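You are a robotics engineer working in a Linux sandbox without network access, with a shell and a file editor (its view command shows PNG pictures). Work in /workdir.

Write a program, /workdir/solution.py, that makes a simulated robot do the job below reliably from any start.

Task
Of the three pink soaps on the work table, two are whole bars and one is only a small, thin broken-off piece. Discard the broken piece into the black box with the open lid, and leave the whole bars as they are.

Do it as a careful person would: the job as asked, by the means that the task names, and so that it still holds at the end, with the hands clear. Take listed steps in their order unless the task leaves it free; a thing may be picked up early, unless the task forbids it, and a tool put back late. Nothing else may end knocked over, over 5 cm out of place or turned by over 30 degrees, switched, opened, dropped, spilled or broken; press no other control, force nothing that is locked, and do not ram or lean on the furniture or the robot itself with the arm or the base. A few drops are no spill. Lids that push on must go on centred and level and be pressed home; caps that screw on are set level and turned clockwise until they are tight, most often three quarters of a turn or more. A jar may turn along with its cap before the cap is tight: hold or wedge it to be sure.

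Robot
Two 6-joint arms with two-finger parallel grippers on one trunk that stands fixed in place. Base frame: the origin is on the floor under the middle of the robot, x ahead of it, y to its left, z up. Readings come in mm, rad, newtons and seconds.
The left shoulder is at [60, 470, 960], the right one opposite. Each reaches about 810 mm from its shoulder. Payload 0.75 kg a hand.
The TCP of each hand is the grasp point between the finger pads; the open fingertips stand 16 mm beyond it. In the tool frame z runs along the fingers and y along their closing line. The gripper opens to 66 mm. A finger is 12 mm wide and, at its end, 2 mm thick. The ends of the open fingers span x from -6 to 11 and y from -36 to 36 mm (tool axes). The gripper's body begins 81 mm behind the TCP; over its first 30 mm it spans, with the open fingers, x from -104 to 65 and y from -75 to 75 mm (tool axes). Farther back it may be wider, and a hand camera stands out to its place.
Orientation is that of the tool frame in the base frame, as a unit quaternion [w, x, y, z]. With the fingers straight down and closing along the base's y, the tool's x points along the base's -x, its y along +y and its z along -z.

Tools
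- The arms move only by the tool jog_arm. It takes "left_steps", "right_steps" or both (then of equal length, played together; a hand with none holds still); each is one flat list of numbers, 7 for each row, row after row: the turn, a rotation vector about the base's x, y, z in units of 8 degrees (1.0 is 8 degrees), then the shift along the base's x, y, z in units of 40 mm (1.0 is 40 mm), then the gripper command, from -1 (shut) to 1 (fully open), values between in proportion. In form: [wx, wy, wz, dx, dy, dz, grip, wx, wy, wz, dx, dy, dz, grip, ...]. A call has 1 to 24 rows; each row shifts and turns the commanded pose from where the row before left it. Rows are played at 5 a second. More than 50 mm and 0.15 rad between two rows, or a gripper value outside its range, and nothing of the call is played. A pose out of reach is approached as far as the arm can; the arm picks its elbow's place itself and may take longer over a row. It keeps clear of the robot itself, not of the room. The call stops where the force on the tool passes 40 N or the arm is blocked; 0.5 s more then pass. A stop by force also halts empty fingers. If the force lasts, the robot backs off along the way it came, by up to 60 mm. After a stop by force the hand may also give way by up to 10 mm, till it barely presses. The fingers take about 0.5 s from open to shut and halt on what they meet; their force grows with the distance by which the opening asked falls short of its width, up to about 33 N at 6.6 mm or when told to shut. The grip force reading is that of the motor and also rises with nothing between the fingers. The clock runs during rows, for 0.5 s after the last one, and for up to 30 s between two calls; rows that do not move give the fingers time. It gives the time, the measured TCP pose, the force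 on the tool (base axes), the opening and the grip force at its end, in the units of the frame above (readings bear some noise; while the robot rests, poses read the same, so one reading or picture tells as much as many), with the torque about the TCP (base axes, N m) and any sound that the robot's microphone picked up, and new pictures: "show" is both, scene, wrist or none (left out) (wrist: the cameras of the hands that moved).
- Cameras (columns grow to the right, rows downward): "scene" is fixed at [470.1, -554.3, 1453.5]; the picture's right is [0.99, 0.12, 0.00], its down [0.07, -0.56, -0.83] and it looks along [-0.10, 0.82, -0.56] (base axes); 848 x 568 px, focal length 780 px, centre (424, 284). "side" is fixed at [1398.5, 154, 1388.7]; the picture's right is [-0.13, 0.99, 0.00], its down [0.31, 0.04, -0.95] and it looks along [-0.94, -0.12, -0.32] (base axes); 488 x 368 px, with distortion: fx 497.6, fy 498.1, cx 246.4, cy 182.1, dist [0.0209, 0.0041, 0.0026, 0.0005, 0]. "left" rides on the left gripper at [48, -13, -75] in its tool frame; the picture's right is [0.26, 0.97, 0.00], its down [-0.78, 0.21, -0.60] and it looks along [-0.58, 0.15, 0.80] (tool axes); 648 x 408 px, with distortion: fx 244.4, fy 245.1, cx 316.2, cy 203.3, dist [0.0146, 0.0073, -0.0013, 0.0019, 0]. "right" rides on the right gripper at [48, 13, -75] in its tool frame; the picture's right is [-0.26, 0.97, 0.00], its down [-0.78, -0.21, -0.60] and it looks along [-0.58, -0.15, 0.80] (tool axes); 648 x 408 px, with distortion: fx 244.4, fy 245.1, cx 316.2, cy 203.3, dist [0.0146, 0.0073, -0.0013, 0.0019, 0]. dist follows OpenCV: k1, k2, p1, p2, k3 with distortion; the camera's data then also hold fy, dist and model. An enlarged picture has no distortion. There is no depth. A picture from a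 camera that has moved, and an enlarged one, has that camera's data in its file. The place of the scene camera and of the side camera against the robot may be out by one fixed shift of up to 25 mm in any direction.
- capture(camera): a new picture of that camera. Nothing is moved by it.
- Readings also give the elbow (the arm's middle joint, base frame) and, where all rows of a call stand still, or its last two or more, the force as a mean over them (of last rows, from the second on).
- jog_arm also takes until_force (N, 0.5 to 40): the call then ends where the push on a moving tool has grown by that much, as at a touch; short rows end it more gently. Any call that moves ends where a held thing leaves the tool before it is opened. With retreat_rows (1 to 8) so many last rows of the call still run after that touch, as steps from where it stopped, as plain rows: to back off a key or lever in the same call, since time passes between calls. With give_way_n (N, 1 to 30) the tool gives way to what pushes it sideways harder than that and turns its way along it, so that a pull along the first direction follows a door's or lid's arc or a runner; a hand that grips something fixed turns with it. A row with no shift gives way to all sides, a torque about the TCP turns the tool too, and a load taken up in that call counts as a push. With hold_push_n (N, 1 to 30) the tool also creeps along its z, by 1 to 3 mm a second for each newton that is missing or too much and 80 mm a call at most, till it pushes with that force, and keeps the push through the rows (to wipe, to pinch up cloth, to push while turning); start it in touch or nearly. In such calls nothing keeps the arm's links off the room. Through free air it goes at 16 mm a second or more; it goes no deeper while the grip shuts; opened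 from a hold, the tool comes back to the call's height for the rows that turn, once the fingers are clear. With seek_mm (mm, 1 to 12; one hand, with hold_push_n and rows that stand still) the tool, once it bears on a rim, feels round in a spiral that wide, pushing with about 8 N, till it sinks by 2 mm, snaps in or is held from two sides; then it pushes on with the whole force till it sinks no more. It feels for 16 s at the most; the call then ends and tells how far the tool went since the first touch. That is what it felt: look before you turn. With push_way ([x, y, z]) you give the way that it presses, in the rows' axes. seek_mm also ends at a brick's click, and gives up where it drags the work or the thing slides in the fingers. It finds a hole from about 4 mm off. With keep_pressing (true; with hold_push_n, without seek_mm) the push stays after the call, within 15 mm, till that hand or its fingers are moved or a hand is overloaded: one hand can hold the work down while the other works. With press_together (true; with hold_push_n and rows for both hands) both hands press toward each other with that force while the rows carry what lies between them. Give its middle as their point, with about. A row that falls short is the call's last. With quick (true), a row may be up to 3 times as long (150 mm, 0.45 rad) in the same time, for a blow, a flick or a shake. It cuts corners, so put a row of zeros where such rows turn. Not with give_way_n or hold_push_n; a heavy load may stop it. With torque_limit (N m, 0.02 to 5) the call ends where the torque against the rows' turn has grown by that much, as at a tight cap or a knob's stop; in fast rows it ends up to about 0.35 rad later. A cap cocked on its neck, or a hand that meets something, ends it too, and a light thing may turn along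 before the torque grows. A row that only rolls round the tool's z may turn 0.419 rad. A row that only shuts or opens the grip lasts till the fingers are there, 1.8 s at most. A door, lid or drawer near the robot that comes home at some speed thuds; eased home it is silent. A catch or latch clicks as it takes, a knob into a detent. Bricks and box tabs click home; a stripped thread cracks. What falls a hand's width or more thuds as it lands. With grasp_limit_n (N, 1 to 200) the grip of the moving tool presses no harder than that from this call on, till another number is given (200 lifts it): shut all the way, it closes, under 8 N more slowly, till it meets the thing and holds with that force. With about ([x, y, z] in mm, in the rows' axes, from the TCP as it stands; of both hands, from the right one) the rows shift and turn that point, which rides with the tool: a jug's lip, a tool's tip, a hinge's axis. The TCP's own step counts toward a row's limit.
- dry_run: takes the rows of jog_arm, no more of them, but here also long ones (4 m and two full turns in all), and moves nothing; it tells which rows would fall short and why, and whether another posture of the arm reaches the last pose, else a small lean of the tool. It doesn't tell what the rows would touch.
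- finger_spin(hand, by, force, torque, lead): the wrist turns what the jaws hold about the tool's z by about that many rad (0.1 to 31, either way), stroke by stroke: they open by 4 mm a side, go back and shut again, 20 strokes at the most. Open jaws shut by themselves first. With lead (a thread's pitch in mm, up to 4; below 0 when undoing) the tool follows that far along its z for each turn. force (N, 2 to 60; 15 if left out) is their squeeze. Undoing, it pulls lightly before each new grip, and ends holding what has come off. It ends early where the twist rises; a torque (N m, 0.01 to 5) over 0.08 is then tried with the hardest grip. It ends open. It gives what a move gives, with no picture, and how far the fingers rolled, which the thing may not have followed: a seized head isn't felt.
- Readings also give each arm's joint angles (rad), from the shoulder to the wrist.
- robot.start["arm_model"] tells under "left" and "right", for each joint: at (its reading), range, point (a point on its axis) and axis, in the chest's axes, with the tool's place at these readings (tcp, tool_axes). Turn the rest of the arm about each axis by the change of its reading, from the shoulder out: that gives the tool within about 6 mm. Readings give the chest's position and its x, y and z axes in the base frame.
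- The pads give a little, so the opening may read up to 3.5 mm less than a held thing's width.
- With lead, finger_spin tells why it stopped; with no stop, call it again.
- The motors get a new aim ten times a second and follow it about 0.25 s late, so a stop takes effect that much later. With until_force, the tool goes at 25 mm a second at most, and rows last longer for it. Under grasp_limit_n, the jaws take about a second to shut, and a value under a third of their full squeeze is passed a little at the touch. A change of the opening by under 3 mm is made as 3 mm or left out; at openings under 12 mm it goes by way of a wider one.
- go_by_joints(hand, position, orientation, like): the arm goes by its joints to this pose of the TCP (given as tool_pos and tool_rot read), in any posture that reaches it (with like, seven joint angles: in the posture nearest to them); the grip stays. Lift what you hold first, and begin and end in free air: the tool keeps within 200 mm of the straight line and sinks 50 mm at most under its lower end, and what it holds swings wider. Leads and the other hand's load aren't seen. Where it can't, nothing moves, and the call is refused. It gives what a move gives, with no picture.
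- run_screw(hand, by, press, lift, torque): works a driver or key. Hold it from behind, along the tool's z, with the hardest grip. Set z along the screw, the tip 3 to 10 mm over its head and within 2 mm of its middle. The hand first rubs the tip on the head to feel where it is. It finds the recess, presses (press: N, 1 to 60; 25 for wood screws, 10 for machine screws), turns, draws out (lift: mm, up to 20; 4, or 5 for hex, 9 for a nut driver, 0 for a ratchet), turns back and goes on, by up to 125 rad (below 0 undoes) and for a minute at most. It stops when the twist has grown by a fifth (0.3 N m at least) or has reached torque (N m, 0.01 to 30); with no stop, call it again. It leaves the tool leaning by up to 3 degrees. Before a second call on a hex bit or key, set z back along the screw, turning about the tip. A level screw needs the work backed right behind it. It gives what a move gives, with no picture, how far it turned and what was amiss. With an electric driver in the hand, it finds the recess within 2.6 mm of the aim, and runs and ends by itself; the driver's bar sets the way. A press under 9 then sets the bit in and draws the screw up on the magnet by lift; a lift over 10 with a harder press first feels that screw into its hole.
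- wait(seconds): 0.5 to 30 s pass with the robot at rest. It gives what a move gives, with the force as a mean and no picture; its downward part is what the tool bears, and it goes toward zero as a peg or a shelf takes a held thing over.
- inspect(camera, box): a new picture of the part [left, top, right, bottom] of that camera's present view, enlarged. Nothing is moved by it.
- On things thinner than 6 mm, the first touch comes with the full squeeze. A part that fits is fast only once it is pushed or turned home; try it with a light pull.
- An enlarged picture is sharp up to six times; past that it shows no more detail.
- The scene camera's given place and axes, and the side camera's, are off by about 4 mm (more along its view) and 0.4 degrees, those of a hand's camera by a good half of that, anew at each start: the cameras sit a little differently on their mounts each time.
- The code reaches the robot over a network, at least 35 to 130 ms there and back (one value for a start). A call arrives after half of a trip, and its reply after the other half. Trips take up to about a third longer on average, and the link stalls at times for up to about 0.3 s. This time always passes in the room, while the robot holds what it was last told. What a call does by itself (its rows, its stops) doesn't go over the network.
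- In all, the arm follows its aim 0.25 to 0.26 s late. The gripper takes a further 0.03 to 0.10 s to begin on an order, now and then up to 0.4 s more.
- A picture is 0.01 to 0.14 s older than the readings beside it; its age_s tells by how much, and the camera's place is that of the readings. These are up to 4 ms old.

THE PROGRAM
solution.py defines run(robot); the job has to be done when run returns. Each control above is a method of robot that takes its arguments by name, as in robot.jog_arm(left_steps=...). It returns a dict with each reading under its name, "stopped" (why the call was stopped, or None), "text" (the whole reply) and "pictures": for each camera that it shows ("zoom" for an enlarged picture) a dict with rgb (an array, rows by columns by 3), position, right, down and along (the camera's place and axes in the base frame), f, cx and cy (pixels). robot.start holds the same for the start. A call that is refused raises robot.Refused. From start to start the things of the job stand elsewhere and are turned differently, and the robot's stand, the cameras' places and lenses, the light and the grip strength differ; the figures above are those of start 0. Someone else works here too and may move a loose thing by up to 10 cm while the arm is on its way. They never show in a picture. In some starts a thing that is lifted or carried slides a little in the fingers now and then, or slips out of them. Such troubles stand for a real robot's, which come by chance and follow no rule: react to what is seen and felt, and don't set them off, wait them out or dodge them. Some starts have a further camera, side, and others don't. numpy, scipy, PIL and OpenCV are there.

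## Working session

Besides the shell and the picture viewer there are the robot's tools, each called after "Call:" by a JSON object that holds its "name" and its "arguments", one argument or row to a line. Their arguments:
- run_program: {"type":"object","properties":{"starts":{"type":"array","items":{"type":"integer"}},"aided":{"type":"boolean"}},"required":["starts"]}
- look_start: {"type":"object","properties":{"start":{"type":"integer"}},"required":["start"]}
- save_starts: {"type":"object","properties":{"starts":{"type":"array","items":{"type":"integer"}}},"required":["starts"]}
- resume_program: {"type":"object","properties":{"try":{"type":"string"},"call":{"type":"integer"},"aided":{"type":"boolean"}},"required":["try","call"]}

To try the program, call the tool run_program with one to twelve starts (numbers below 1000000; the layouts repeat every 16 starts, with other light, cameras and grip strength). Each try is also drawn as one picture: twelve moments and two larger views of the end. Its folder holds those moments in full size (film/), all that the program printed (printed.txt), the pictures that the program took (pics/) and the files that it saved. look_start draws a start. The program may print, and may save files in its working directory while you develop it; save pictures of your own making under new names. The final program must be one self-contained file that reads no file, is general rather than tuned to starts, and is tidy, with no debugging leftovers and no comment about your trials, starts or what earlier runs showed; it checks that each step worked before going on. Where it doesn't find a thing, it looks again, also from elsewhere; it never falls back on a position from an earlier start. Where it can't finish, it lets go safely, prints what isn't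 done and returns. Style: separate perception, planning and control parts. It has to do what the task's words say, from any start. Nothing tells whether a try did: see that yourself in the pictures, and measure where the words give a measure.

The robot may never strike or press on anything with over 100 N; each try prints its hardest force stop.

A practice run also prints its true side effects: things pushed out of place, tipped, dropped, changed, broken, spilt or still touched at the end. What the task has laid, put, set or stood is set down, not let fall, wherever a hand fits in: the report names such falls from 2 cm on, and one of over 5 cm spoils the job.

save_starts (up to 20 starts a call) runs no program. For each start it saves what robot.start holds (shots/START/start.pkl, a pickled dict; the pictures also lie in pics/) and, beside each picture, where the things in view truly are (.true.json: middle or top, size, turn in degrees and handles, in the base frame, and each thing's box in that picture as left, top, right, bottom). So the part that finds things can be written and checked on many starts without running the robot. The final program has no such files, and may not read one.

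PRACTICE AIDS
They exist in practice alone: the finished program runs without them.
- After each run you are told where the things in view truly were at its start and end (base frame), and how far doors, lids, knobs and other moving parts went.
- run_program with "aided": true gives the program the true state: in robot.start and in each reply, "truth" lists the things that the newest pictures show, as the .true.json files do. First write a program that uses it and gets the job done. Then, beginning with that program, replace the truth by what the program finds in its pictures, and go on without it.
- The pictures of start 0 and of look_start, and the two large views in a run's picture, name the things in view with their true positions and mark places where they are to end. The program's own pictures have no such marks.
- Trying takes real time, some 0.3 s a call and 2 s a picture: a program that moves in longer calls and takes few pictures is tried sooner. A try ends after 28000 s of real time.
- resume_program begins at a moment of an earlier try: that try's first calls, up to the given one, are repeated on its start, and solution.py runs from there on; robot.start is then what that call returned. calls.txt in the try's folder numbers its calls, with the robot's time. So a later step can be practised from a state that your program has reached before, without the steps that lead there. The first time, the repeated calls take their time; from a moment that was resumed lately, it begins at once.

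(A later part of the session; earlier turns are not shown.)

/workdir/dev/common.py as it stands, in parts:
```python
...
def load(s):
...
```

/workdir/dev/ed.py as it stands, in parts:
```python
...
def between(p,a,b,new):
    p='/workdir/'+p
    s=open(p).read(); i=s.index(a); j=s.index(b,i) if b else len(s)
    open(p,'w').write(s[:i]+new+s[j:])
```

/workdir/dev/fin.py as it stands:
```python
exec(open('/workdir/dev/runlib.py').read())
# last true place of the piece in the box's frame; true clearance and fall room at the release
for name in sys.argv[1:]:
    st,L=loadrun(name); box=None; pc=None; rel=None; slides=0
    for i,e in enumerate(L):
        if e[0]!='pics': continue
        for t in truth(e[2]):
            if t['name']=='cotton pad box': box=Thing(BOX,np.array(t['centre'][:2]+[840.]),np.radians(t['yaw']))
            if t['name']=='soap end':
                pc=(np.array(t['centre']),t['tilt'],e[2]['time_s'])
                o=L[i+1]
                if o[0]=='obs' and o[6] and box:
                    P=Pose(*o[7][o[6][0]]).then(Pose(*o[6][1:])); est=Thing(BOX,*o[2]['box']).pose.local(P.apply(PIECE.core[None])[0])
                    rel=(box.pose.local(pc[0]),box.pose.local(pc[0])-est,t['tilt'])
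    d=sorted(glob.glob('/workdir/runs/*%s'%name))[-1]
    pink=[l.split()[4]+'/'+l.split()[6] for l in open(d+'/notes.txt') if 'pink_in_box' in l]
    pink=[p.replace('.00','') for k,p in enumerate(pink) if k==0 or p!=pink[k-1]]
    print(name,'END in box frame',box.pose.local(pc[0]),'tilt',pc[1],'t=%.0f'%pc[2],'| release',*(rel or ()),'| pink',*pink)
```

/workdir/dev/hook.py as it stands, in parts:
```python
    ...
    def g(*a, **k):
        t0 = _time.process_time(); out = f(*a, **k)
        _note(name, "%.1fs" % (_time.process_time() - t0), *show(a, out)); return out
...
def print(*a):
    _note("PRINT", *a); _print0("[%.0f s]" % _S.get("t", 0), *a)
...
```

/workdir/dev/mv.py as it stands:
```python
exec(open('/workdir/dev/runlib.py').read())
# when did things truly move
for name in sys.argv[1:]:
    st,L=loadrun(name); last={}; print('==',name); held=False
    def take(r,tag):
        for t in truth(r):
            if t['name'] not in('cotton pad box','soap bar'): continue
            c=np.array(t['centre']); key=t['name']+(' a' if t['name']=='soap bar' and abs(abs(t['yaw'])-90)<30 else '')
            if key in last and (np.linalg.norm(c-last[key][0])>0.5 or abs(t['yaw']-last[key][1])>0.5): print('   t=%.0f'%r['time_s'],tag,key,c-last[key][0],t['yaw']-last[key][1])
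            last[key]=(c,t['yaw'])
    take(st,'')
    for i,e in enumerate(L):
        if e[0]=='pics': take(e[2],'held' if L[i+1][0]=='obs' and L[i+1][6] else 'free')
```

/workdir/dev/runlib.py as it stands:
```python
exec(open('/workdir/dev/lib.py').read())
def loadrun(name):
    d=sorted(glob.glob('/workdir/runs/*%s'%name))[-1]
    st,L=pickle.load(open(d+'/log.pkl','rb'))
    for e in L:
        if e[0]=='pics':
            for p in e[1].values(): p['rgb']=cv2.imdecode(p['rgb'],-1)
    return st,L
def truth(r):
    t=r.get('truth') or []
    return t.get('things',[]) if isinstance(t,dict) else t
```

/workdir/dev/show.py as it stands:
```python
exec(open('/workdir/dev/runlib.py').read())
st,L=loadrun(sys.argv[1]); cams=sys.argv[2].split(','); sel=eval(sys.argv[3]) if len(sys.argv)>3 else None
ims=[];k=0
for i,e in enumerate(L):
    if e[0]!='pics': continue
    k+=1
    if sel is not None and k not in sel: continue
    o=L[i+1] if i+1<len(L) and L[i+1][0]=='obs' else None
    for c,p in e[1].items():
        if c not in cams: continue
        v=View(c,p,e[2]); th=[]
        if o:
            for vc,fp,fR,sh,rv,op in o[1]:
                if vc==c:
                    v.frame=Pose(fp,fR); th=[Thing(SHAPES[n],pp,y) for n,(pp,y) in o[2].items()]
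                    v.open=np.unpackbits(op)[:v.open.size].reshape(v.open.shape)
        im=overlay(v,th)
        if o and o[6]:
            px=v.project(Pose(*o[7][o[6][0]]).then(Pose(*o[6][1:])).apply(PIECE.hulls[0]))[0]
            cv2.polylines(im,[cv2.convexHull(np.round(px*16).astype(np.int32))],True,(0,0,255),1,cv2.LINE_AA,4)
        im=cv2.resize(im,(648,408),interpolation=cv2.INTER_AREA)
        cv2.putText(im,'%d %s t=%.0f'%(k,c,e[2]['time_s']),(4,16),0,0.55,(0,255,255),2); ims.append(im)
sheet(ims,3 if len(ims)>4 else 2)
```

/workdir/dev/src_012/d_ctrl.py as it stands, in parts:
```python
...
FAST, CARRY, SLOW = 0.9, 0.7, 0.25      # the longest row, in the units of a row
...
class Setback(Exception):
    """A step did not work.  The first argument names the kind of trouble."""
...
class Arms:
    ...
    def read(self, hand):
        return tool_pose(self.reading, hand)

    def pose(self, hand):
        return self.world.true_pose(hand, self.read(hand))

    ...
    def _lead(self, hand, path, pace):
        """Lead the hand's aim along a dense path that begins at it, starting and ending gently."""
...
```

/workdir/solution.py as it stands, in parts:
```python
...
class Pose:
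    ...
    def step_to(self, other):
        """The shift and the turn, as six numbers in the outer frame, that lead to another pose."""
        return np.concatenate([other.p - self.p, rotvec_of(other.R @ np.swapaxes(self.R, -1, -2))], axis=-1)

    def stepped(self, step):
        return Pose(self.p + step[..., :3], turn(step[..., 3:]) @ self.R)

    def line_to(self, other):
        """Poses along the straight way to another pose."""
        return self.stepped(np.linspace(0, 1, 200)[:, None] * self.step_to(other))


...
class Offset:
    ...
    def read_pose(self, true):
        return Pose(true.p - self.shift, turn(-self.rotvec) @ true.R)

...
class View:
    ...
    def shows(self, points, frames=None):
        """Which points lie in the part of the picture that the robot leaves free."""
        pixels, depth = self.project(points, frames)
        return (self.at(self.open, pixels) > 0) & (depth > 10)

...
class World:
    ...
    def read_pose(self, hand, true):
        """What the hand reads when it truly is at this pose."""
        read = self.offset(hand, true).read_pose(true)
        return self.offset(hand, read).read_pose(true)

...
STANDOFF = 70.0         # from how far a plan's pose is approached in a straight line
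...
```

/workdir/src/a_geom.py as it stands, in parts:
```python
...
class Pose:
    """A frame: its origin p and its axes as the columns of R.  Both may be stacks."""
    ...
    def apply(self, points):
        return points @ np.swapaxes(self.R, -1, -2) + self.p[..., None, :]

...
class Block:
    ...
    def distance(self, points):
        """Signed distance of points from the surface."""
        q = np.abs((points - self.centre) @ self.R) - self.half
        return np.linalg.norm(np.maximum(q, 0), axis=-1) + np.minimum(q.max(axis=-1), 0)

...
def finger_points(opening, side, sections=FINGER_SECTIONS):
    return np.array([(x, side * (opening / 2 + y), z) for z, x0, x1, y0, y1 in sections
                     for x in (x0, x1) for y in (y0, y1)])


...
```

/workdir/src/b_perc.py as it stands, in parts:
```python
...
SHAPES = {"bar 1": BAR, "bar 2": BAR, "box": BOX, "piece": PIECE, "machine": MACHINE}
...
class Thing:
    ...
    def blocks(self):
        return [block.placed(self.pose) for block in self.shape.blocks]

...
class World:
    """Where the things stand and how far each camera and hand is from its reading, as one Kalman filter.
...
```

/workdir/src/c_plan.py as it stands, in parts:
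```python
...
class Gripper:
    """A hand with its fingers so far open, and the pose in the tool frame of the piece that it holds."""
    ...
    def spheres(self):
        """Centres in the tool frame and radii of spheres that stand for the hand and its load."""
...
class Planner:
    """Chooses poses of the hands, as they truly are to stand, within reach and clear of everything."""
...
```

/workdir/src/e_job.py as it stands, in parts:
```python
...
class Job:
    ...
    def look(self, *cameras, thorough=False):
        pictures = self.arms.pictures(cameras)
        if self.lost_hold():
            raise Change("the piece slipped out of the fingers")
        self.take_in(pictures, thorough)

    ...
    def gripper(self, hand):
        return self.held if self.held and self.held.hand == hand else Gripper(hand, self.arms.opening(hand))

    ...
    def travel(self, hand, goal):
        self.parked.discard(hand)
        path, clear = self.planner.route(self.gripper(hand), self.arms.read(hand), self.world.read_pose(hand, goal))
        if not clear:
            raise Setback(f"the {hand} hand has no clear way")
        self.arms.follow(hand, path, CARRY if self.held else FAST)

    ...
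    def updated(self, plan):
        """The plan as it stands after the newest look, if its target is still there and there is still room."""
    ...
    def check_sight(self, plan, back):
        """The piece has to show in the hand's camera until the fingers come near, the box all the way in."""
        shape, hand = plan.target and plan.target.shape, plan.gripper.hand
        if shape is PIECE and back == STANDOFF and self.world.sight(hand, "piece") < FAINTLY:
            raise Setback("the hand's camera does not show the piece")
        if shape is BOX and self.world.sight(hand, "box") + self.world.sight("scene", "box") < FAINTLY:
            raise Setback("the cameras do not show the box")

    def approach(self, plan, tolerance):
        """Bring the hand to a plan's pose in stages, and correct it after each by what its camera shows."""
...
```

```bash
cd /workdir && export OMP_NUM_THREADS=1 OPENBLAS_NUM_THREADS=1 && cp dev/src_012/c_plan.py src/c_plan.py && python dev/mv.py 013_start35 013_start38 013_start39 013_start40 013_start37 013_start34; python dev/fin.py 013_start34 013_start35 013_start37 013_start38 013_start39 013_start40 | cut -c1-200; sed -n '/injected/,$p' runs/013_start38/notes.txt | cut -c1-170 | head -40
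```

```text
== 013_start35
   t=48 free cotton pad box [ 1. -2.  0.] 2.0
   t=88 held soap bar a [-2.  0.  0.] 3.0
   t=129 free cotton pad box [-1.  1.  0.] -1.0
== 013_start38
   t=101 held soap bar [-8. -4.  0.] -5.0
   t=130 free cotton pad box [2. 1. 0.] 1.0
== 013_start39
   t=156 free cotton pad box [0. 1. 0.] 0.0
== 013_start40
== 013_start37
   t=109 free cotton pad box [1. 1. 0.] 0.0
== 013_start34
013_start34 END in box frame [-1.9  5.8 11. ] tilt 0 t=83 | release [  0.2  -6.7 112. ] [ 1.5  3.3 -1.5] 64 | pink 1068/3192
013_start35 END in box frame [ 6.5 -2.9 11. ] tilt 180 t=129 | release [ -6.   -2.4 196. ] [3.2 6.3 0.1] 50 | pink 816/2736
013_start37 END in box frame [12.2  4.6 11. ] tilt 180 t=126 | release [ -2.1  -9.8 195. ] [-0.8 -2.9 -4.1] 52 | pink 0/0 1304/3632
013_start38 END in box frame [-17.1  10.6  11. ] tilt 180 t=151 | release [ -8.2 -10.5 125. ] [1.3 1.8 0.6] 76 | pink 0/0 1352/4408
013_start39 END in box frame [ 0.4  7.3 20. ] tilt 90 t=176 | release [  2.8  -7.6 120. ] [1.7 1.8 0.8] 59 | pink 0/0 928/4408
013_start40 END in box frame [-24.3   9.1  20. ] tilt 90 t=143 | release [-16.1  -9.1 127. ] [1.9 1.5 1.5] 97 | pink 0/0 516/4208
  46.6 PRINT Setback: the arm was stopped: injected drop at [493.4 134.6 958.6] share 0.55.
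  48.2 set_opening 0.0s left 66.00 65.80
  49.1 look 7 sl T 1.8s new ['piece'] gone [] pe:0.79/0.79 bx:0.71/0.41 me:0.46/0.00 wit leriscsi doubt 1.5 1.6
  49.1 route 0.0s left True len 346 clr 40.00
  55.3 look 8 sslr T 6.0s new [] gone [] pe:0.87/0.58/0.57/0.58 bx:0.72/0.38/0.67/0.77 me:0.53/0.02/0.15/0.28 wit leriscsi doubt 3.5 3.6 4.4 4.3
  55.3 grasp 1.1s left cost 2.42 open 66 tilt 21 cam up rel [ 0.7  4.9 19. ] str 0.93 clr 13.87
  55.3 grasp 0.4s right cost 3.21 open 66 tilt 30 cam up rel [-0.5  5.6 19.1] str 0.94 clr 7.13
  55.3 release 2.7s left cost 3.89 open 46 tilt 74 cam up rel [ -4.8   6.  203.1] str 0.85 clr 14.04
  55.3 release 1.3s right cost 2.08 open 46 tilt 75 cam down rel [-18.5 -22.5 126.9] str 0.91 clr 12.42
  55.3 choose 5.5s right 5.29 direct
  68.5 set_opening 0.0s right 66.00 65.90
  68.5 route 0.0s right True len 464 clr 40.00
  77.0 look 9 sr - 0.2s new [] gone [] pe:0.90/0.82 bx:0.72/0.03 me:0.54/0.00 wit leriscsi doubt 1.1 1.2
  78.6 settle 0.0s True miss [-0.8 -0.4 -2.7  0.1  0.2 -0.2] F [-4.3 -7.3  2.8]
  79.4 look 10 sr - 0.2s new [] gone [] pe:0.78/0.84 bx:0.72/0.02 me:0.55/0.00 wit leriscsi doubt 1.0 1.1
  83.0 settle 0.0s True miss [-0.7 -2.4 -0.8  0.1 -0.1  0.3] F [-16.  -20.8   0. ]
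  83.8 look 11 sr - 0.2s new [] gone [] pe:0.52/0.81 bx:0.72/0.00 me:0.55/0.00 wit leriscsi doubt 0.7 0.9
  85.7 settle 0.0s True miss [ 0.1  1.4 -0.1 -0.  -0.2 -0. ] F [-16.  -20.7   1.1]
  86.5 look 12 sr - 0.2s new [] gone [] pe:0.46/0.73 bx:0.72/0.00 me:0.54/0.00 wit leriscsi doubt 0.6 0.9
  89.3 settle 0.0s True miss [-1.1 -1.2 -2.8 -0.5  0.4 -0.1] F [-17.6 -23.2   5.1]
  90.1 look 13 sr - 0.2s new [] gone [] pe:0.25/0.57 bx:0.73/0.00 me:0.55/0.00 wit leriscsi doubt 0.7 0.9
  93.0 settle 0.0s True miss [-0.9 -1.3 -2.9 -0.   0.3 -0.4] F [-12.3 -18.2   4.3]
  93.8 look 14 sr - 0.2s new [] gone [] pe:0.25/0.57 bx:0.73/0.00 me:0.54/0.00 wit leriscsi doubt 0.7 1.0
  96.6 settle 0.0s True miss [-0.9 -1.1 -2.8 -0.3  0.5 -0.3] F [-5.7 -6.9  8.5]
  98.0 set_opening 0.0s right 0.00 45.00
 101.2 load [-4.  0. 15.] -> [-4.4 -2.2 14.7] turned [ 1.7 -0.9  0. ]
 101.2 look 15 sr - 0.4s new [] gone ['piece'] bx:0.73/0.02 me:0.40/0.00 wit leriscsi doubt 1.1
 101.2 route 0.7s right True len 227 clr 15.27
 111.8 look 16 sr - 0.2s new [] gone [] bx:0.62/0.38 me:0.41/0.01 wit leriscsi doubt 2.2
 113.6 settle 0.0s True miss [-2.9  2.1 -5.8 -0.2  0.6  0.2] F [ 3.  -0.6  5.7]
 114.4 load [-4.4 -2.2 14.7] -> [-5.  -3.7 12.5] turned [ 1.8  0.1 -1.4]
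 114.4 look 17 sr - 0.2s new [] gone [] bx:0.66/0.37 me:0.41/0.01 wit leriscsi doubt 2.0
 118.0 settle 0.0s True miss [ 0.  -0.1  2.9  0.3 -0.4  0. ] F [-19.7 -10.2  -0.4]
 118.8 load [-5.  -3.7 12.5] -> [-5.3 -3.4 12.9] turned [-0.7 -0.7  1.1]
 118.8 look 18 sr - 0.2s new [] gone [] bx:0.60/0.33 me:0.41/0.01 wit leriscsi doubt 1.7
 120.6 settle 0.0s True miss [ 0.5  0.8 -1.8 -0.   0.1  0.3] F [-20.4 -13.5   2.8]
 121.4 load [-5.3 -3.4 12.9] -> [-4.9 -3.4 13.1] turned [-0.1 -0.2  0.3]
 121.4 look 19 sr - 0.1s new [] gone [] bx:0.55/0.29 me:0.41/0.01 wit leriscsi doubt 1.6
 123.0 settle 0.0s True miss [-1.   0.9  0.2 -0.1  0.4  0. ] F [-22.4 -12.2   2.1]
 123.9 look 20 sr - 0.1s new [] gone [] bx:0.52/0.23 me:0.41/0.00 wit leriscsi doubt 1.4
```

```bash
cd /workdir && export OMP_NUM_THREADS=1 OPENBLAS_NUM_THREADS=1 && python dev/show.py 013_start38 scene,right "[14,15]"; cat > dev/q6.py <<'EOF'
exec(open('/workdir/dev/runlib.py').read())
st,L=pickle.load(open('/workdir/runs/%s/log.pkl'%sys.argv[1],'rb')); t0,t1=float(sys.argv[2]),float(sys.argv[3]); h=sys.argv[4]
w=World(st); pl=Planner(w)
for e in L:
    if e[0]=='obs': w.things={n:Thing(SHAPES[n],p,y) for n,(p,y) in e[2].items()}
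    if e[0]=='jog' and t0<=e[3]['time_s']<=t1:
        P=Pose(*e[4][h]); g=Gripper(h,e[3][h+'_gripper_width']); c,r=g.spheres(); pts=P.apply(c)
        d={n:round(float(min((b.distance(pts)-r).min() for b in t.blocks())),1) for n,t in w.things.items()}
        print('%.1f'%e[3]['time_s'],P.p,'aim-read',e[2][h][0]-np.array(e[3][h+'_tool_pos']),'step',e[1][h].sum(0)*[1,1,1,57,57,57],'open',e[3][h+'_gripper_width'],d)
        last=w.things
print({n:(t.p.round(),round(np.degrees(t.yaw))) for n,t in last.items()})
EOF
python dev/q6.py 013_start38 86 102 right;  python dev/q6.py 013_start35 76 89 left
```

```text
86.5 [455.1  47.5 870.3] aim-read [ 4.6  4.7 -1.2] step [0. 0. 0. 0. 0. 0.] open 65.9 {'bar 1': 147.8, 'bar 2': 10.9, 'box': 12.5, 'machine': 216.5, 'piece': 8.7}
88.1 [460.2  51.7 862.4] aim-read [ 4.2  5.6 -3.8] step [  4.6   4.9 -10.8  -0.   -0.3  -0. ] open 65.9 {'bar 1': 141.9, 'bar 2': 9.4, 'box': 7.8, 'machine': 209.9, 'piece': 8.7}
89.3 [461.   53.6 862.5] aim-read [ 3.   4.4 -6.5] step [-0.4  0.8 -2.6 -0.2  0.4  0.5] open 65.9 {'bar 1': 140.7, 'bar 2': 10.8, 'box': 6.9, 'machine': 208.2, 'piece': 9.1}
90.1 [461.1  53.7 862.5] aim-read [ 2.9  4.3 -6.5] step [0. 0. 0. 0. 0. 0.] open 65.9 {'bar 1': 140.6, 'bar 2': 10.9, 'box': 6.8, 'machine': 208.0, 'piece': 9.1}
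91.8 [461.   53.8 862.6] aim-read [ 2.1  2.9 -9.5] step [-0.8 -1.2 -3.1 -0.5  0.4 -0.2] open 65.9 {'bar 1': 140.3, 'bar 2': 11.1, 'box': 6.8, 'machine': 208.0, 'piece': 8.8}
93.0 [461.   53.7 862.5] aim-read [  1.3   1.5 -12.3] step [-0.8 -1.4 -3.  -0.2  0.4 -0.4] open 65.8 {'bar 1': 140.3, 'bar 2': 11.0, 'box': 6.7, 'machine': 208.1, 'piece': 9.0}
93.8 [461.   53.7 862.5] aim-read [  1.3   1.5 -12.3] step [0. 0. 0. 0. 0. 0.] open 65.8 {'bar 1': 140.3, 'bar 2': 11.0, 'box': 6.7, 'machine': 208.1, 'piece': 9.0}
95.4 [461.1  53.8 862.4] aim-read [  0.2   0.3 -15. ] step [-0.9 -1.1 -2.9 -0.1  0.2 -0.4] open 65.9 {'bar 1': 140.1, 'bar 2': 10.9, 'box': 7.1, 'machine': 207.8, 'piece': 9.1}
96.6 [461.   53.7 862.5] aim-read [ -0.8  -0.8 -17.9] step [-1.1 -1.3 -2.7 -0.2  0.5 -0.2] open 65.8 {'bar 1': 140.5, 'bar 2': 10.7, 'box': 7.1, 'machine': 208.2, 'piece': 9.1}
98.0 [465.7  47.5 862.1] aim-read [ -5.5   5.1 -17.5] step [0. 0. 0. 0. 0. 0.] open 45.0 {'bar 1': 144.7, 'bar 2': 3.7, 'box': 2.7, 'machine': 218.8, 'piece': -6.3}
100.4 [453.1  32.4 922.5] aim-read [ 1.4  6.2 30.2] step [ -7.4 -12.7 107.8  -1.4  -0.7   0.1] open 45.0 {'bar 1': 182.1, 'bar 2': 31.4, 'box': 15.1, 'machine': 245.3, 'piece': 51.5}
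101.2 [453.1  32.3 923.1] aim-read [ 1.4  6.3 29.6] step [0. 0. 0. 0. 0. 0.] open 45.0 {'bar 1': 182.4, 'bar 2': 31.9, 'box': 15.4, 'machine': 245.6, 'piece': 52.1}
{'bar 1': (array([403., 278., 840.]), 91), 'bar 2': (array([402.,  30., 840.]), 160), 'box': (array([564.,  25., 840.]), 25), 'machine': (array([624., 328., 840.]), 0), 'piece': (array([465.,  56., 841.]), 121)}
77.2 [493.6 265.4 893.8] aim-read [ 1.9 -1.2 -4. ] step [ -3.5   1.5 -36.7   0.    0.    0.4] open 65.5 {'bar 1': 19.5, 'bar 2': 191.0, 'box': 25.5, 'machine': 25.6, 'piece': 24.6}
77.9 [493.5 265.5 893.6] aim-read [ 2.  -1.3 -3.8] step [0. 0. 0. 0. 0. 0.] open 65.5 {'bar 1': 19.3, 'bar 2': 191.0, 'box': 25.4, 'machine': 25.5, 'piece': 24.4}
79.8 [492.7 267.1 870.9] aim-read [ 1.1 -2.2 -4. ] step [ -1.7   0.8 -23.1   0.3   0.4   0.1] open 65.5 {'bar 1': 13.4, 'bar 2': 181.7, 'box': 23.7, 'machine': 27.7, 'piece': 7.3}
80.6 [492.6 267.1 870.6] aim-read [ 1.2 -2.2 -3.7] step [0. 0. 0. 0. 0. 0.] open 65.5 {'bar 1': 13.2, 'bar 2': 181.7, 'box': 23.6, 'machine': 27.8, 'piece': 7.3}
82.1 [490.3 266.  859.1] aim-read [ 1.8 -1.9 -4.1] step [ -1.7  -0.6 -12.3  -0.3   0.2  -0.8] open 65.5 {'bar 1': 6.9, 'bar 2': 176.8, 'box': 25.4, 'machine': 34.4, 'piece': 8.1}
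82.9 [490.2 266.  858.8] aim-read [ 1.9 -1.9 -3.8] step [0. 0. 0. 0. 0. 0.] open 65.5 {'bar 1': 6.7, 'bar 2': 176.7, 'box': 25.5, 'machine': 34.7, 'piece': 8.1}
85.2 [489.7 266.5 858.6] aim-read [ 2.4 -2.4 -3.3] step [0. 0. 0. 0. 0. 0.] open 45.9 {'bar 1': 5.5, 'bar 2': 176.9, 'box': 25.8, 'machine': 35.1, 'piece': -1.6}
87.3 [488.2 269.  932.9] aim-read [ 2.3 -2.6 18.1] step [-1.8  2.5 95.3  0.9  1.3  0.2] open 45.9 {'bar 1': 42.0, 'bar 2': 211.2, 'box': 29.2, 'machine': 24.1, 'piece': 60.5}
88.1 [488.3 268.9 933.3] aim-read [ 2.2 -2.5 17.7] step [0. 0. 0. 0. 0. 0.] open 45.9 {'bar 1': 42.4, 'bar 2': 211.4, 'box': 29.1, 'machine': 24.0, 'piece': 60.9}
{'bar 1': (array([444., 235., 840.]), 90), 'bar 2': (array([443., -16., 840.]), 160), 'box': (array([613., 163., 840.]), 16), 'machine': (array([666., 287., 840.]), 0), 'piece': (array([491., 266., 840.]), 86)}
```

View /workdir/dev/v.png

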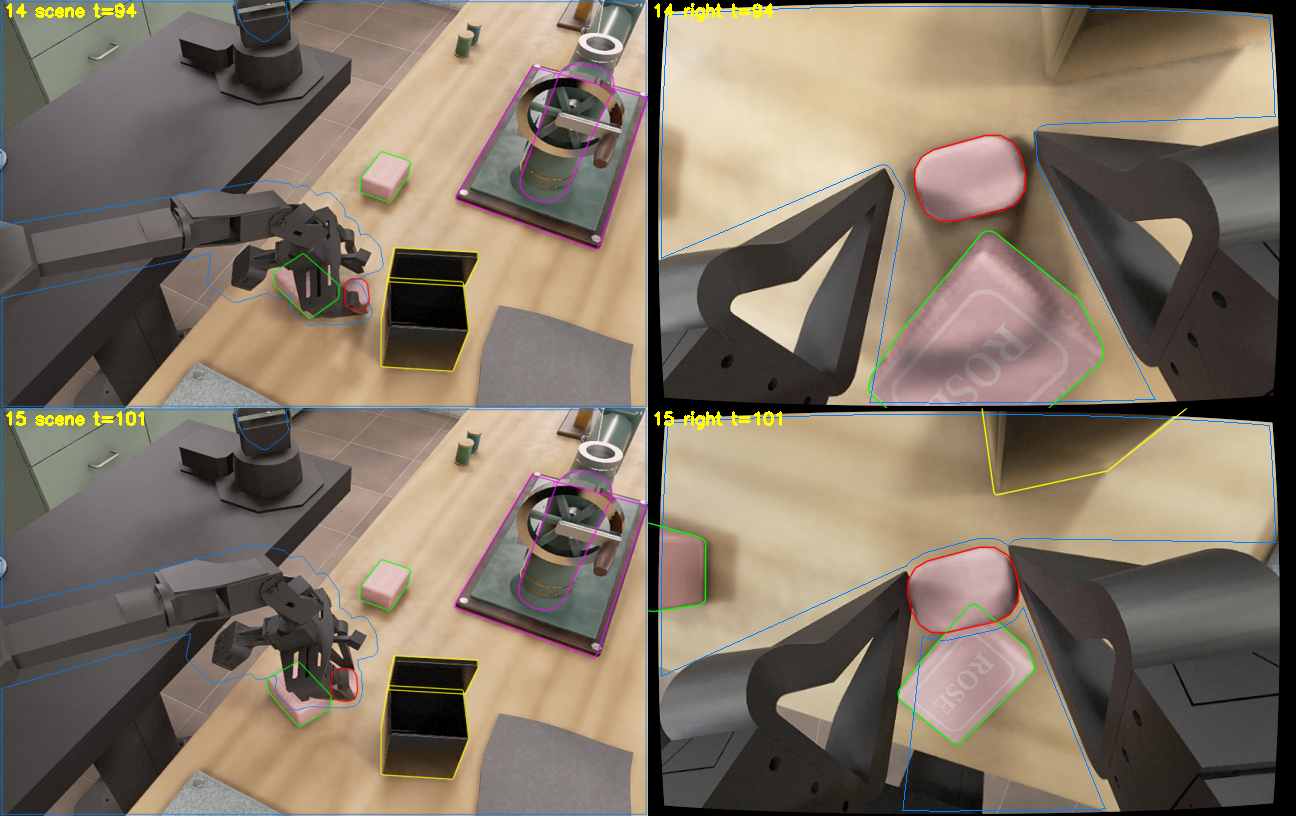

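```bash
cd /workdir && export OMP_NUM_THREADS=1 OPENBLAS_NUM_THREADS=1 && cat > dev/q7.py <<'EOF'
exec(open('/workdir/dev/runlib.py').read())
for name in sys.argv[1:]:
    st,L=pickle.load(open('/workdir/runs/%s/log.pkl'%name,'rb')); J=[e for e in L if e[0]=='jog']
    for i,e in enumerate(J[1:],1):
        for h,s in e[1].items():
            a=J[i-1]
            if len(s)==3 and not s.any() and e[3][h+'_grip_force']>10 and a[3][h+'_grip_force']<10:
                looks=[x for x in J[:i] if h in x[1] and len(x[1][h])==1][-7:]+[a]
                looks=[x for x in looks if np.linalg.norm(x[4][h][0]-a[4][h][0])<45]
                P=Pose(*a[4][h]); tip=min(P.apply(finger_points(a[3][h+'_gripper_width'],sd))[:,2].min() for sd in (-1,1))-840
                print(name,h[0],'lag',' '.join('%.0f@%.0f'%(x[2][h][0][2]-x[3][h+'_tool_pos'][2],x[4][h][0][2]-P.p[2]) for x in looks),'| tip %.1f'%tip,'shift on closing',np.array(e[3][h+'_tool_pos'])-a[3][h+'_tool_pos'])
EOF
python dev/q7.py $(cd runs; ls -d 010* 011* 012* 013*)
```

```text
010_start10 l lag -5@31 -5@12 -5@0 -5@0 | tip 1.9 shift on closing [ 0.1  0.4 -0.6]
010_start11 r lag 2@23 3@8 2@0 2@0 | tip 1.7 shift on closing [0.2 0.1 0. ]
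010_start11 l lag -3@33 -5@14 -4@0 -4@0 | tip 1.6 shift on closing [ 0.  -0.2 -0.1]
010_start12 l lag -3@27 -1@8 -2@0 -2@0 | tip 3.2 shift on closing [ 0.3 -0.9 -0.4]
010_start14 l lag -3@33 -4@12 -5@0 -5@0 | tip 2.9 shift on closing [-0.2  0.3 -1.9]
010_start15 l lag 1@28 1@11 1@0 1@0 | tip 1.1 shift on closing [ 0.9 -0.5  0.3]
010_start2 l lag -0@28 -3@12 -2@0 -2@0 | tip 1.5 shift on closing [ 0.4 -0.1 -0.7]
010_start8 l lag -3@30 -4@13 -4@0 -4@0 | tip 1.8 shift on closing [-0.2  0.  -0.4]
010_start9 l lag -6@31 -5@11 -5@0 -5@0 | tip 2.2 shift on closing [ 0.2  0.5 -0.9]
011_start11 r lag 2@26 2@10 3@0 3@0 | tip 0.7 shift on closing [0.3 0.2 0.1]
011_start16 l lag -4@30 -5@13 -5@0 -5@0 | tip 2.0 shift on closing [-0.1  0.  -0.2]
011_start17 l lag 2@28 3@9 2@0 2@0 | tip 2.7 shift on closing [ 0.8 -0.8  0.1]
011_start18 l lag -2@30 -2@11 -2@0 -2@0 | tip 2.3 shift on closing [ 0.1  0.1 -0.4]
011_start19 l lag -2@30 -2@10 -4@-0 -7@-0 -11@0 | tip 3.6 shift on closing [0.  0.5 0.2]
011_start20 l lag 2@29 0@12 0@0 0@0 | tip 1.4 shift on closing [ 2.  -0.7  0.3]
011_start21 r lag -3@28 -5@14 -5@0 -5@0 | tip 1.1 shift on closing [-0.1  1.3 -0.5]
011_start8 l lag -0@29 -4@12 -4@0 -4@0 | tip 1.9 shift on closing [-0.4 -0.1 -0.3]
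012_start22 l lag 0@28 2@9 1@0 1@0 | tip 2.4 shift on closing [ 1.2 -0.3  0.1]
012_start23 r lag 3@23 2@8 -0@-0 -4@0 -9@0 | tip 3.4 shift on closing [ 2.6 -0.4 -0.2]
012_start24 l lag -3@31 -4@13 -3@0 -3@0 | tip 1.3 shift on closing [-0.1 -0.1 -0.5]
012_start25 l lag -2@33 -5@14 -5@0 -5@0 | tip 2.1 shift on closing [ 0.3  0.4 -0.1]
012_start26 r lag -1@32 -0@12 2@0 2@0 | tip 0.7 shift on closing [2.2 1.  0.3]
012_start27 r lag 3@24 3@9 2@0 2@0 2@0 | tip 1.7 shift on closing [ 0.1 -0.8 -1.1]
012_start28 l lag -2@29 -1@11 -1@0 -1@0 | tip 1.4 shift on closing [ 0.3 -0.7 -0.2]
012_start29 l lag 1@27 1@9 1@0 1@0 | tip 1.8 shift on closing [ 0.  -0.8  0.6]
012_start30 l lag -1@33 -3@10 -3@0 -3@0 | tip 2.6 shift on closing [-0.6 -1.8  0. ]
012_start31 l lag 3@27 3@11 2@0 2@0 | tip 1.9 shift on closing [ 0.2 -0.8 -0.1]
012_start32 r lag 2@22 2@8 2@0 2@0 | tip 1.9 shift on closing [0.3 1.  0.8]
012_start33 l lag -0@28 1@9 1@0 1@0 | tip 2.5 shift on closing [ 1.5 -1.   0.6]
013_start34 l lag -1@27 -3@11 -2@0 -2@0 | tip 1.0 shift on closing [ 0.4 -0.1 -0.2]
013_start35 l lag -4@30 -4@12 -5@0 -5@0 | tip 2.6 shift on closing [0.3 0.  0. ]
013_start35 l lag 18@0 | tip 165.9 shift on closing [0.1 0.1 0.4]
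013_start35 l lag -4@35 -4@12 -4@0 -4@0 | tip 1.9 shift on closing [-0.5  0.5 -0.5]
013_start36 l lag 1@30 2@10 -2@0 -2@0 | tip 2.3 shift on closing [-3.6 -2.7  0. ]
013_start36 l lag 4@0 | tip 105.3 shift on closing [ 0.  -0.7  0.4]
013_start37 r lag -2@29 -1@11 -1@0 -1@0 | tip 2.4 shift on closing [ 0.1 -0.3 -0.3]
013_start38 l lag -3@31 -3@13 -3@0 -3@0 | tip 0.9 shift on closing [ 0.1 -0.1 -0.1]
013_start38 l lag 20@0 | tip 93.0 shift on closing [-0.1 -0.2  0.1]
013_start38 r lag -1@26 -1@8 -7@-0 -12@0 -18@0 | tip 4.4 shift on closing [ 4.7 -5.9 -0.4]
013_start39 r lag 1@32 -3@13 1@0 1@0 | tip -0.3 shift on closing [0.6 0.5 0.1]
013_start39 r lag 19@0 | tip 86.0 shift on closing [ 1.2  0.5 -0.3]
013_start39 r lag -4@30 -4@11 -1@-4 14@0 14@0 | tip 2.2 shift on closing [1.7 0.7 0.5]
013_start40 l lag -3@31 -4@13 -5@0 -5@0 | tip 2.3 shift on closing [ 0.1  0.1 -0.6]
013_start40 l lag -0@-24 0@-25 19@-22 9@0 | tip 90.7 shift on closing [0.3 0.  0.5]
013_start40 l lag -3@32 -4@13 -4@0 -4@0 | tip 2.3 shift on closing [-0.4 -0.1 -0.3]
013_start41 l lag -2@27 -5@11 -6@0 -6@0 | tip 2.7 shift on closing [ 0.2 -0.1 -0.7]
013_start41 l lag 17@0 | tip 103.3 shift on closing [-0.1 -0.4  0.1]
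```

```bash
cd /workdir && python - <<'EOF'
import sys; sys.path.insert(0,'/workdir/dev')
from ed import *
between('src/d_ctrl.py','    def settle(','    def set_opening','''    def downward_lead(self, hand):
        return self.read(hand).p[2] - self.aim[hand].p[2]

    def settle(self, hand, goal, tolerance, lead):
        """Bring the hand straight to a true pose, making up for friction.  Returns whether it had to move.

        lead: how far under the goal its aim may go.
        """
        goal = self.world.read_pose(hand, goal)
        for attempt in range(7):
            miss = self.read(hand).step_to(goal)
            miss[2] = max(miss[2], goal.p[2] - lead - self.aim[hand].p[2])
            if np.linalg.norm(miss[:3]) < tolerance and np.linalg.norm(miss[3:]) < 0.015 * tolerance:
                return attempt > 0
            self._lead(hand, self.aim[hand].line_to(self.aim[hand].stepped(miss)), SLOW)
        return True

''')
between('src/e_job.py','    def approach(','    # ---- the steps','''    def approach(self, plan, tolerance):
        """Bring the hand to a plan's pose in stages, and correct it after each by what its camera shows.

        Where the table may stop the hand, it is led down little harder than it had to be in free air.
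        """
        hand, plan = plan.gripper.hand, self.updated(plan)
        self.aimed = (hand, plan.pose())
        self.travel(hand, plan.pose(STANDOFF))
        moved, free_leads = True, []
        for back in (STANDOFF, 32, 12, 0, 0, 0):
            if moved:
                self.look("scene", hand)
                plan = self.updated(plan)
                self.check_sight(plan, back)
            lead = 30.0 if back or plan.rise else max(free_leads) + 2.0
            moved = self.arms.settle(hand, plan.pose(back), tolerance + back / 14, lead)
            if back:
                free_leads.append(self.arms.downward_lead(hand))
            elif not moved:
                break
        if np.linalg.norm(plan.pose().p - self.arms.pose(hand).p) > 2.5 * tolerance:
            raise Setback(f"the {hand} hand did not get to its place")

''')
EOF
sh dev/build.sh dev; awk 'length>120' src/*.py; python -m pyflakes solution.py 2>&1 | head
```

```text
1625 /workdir/solution.py
python3.13: No module named pyflakes
```

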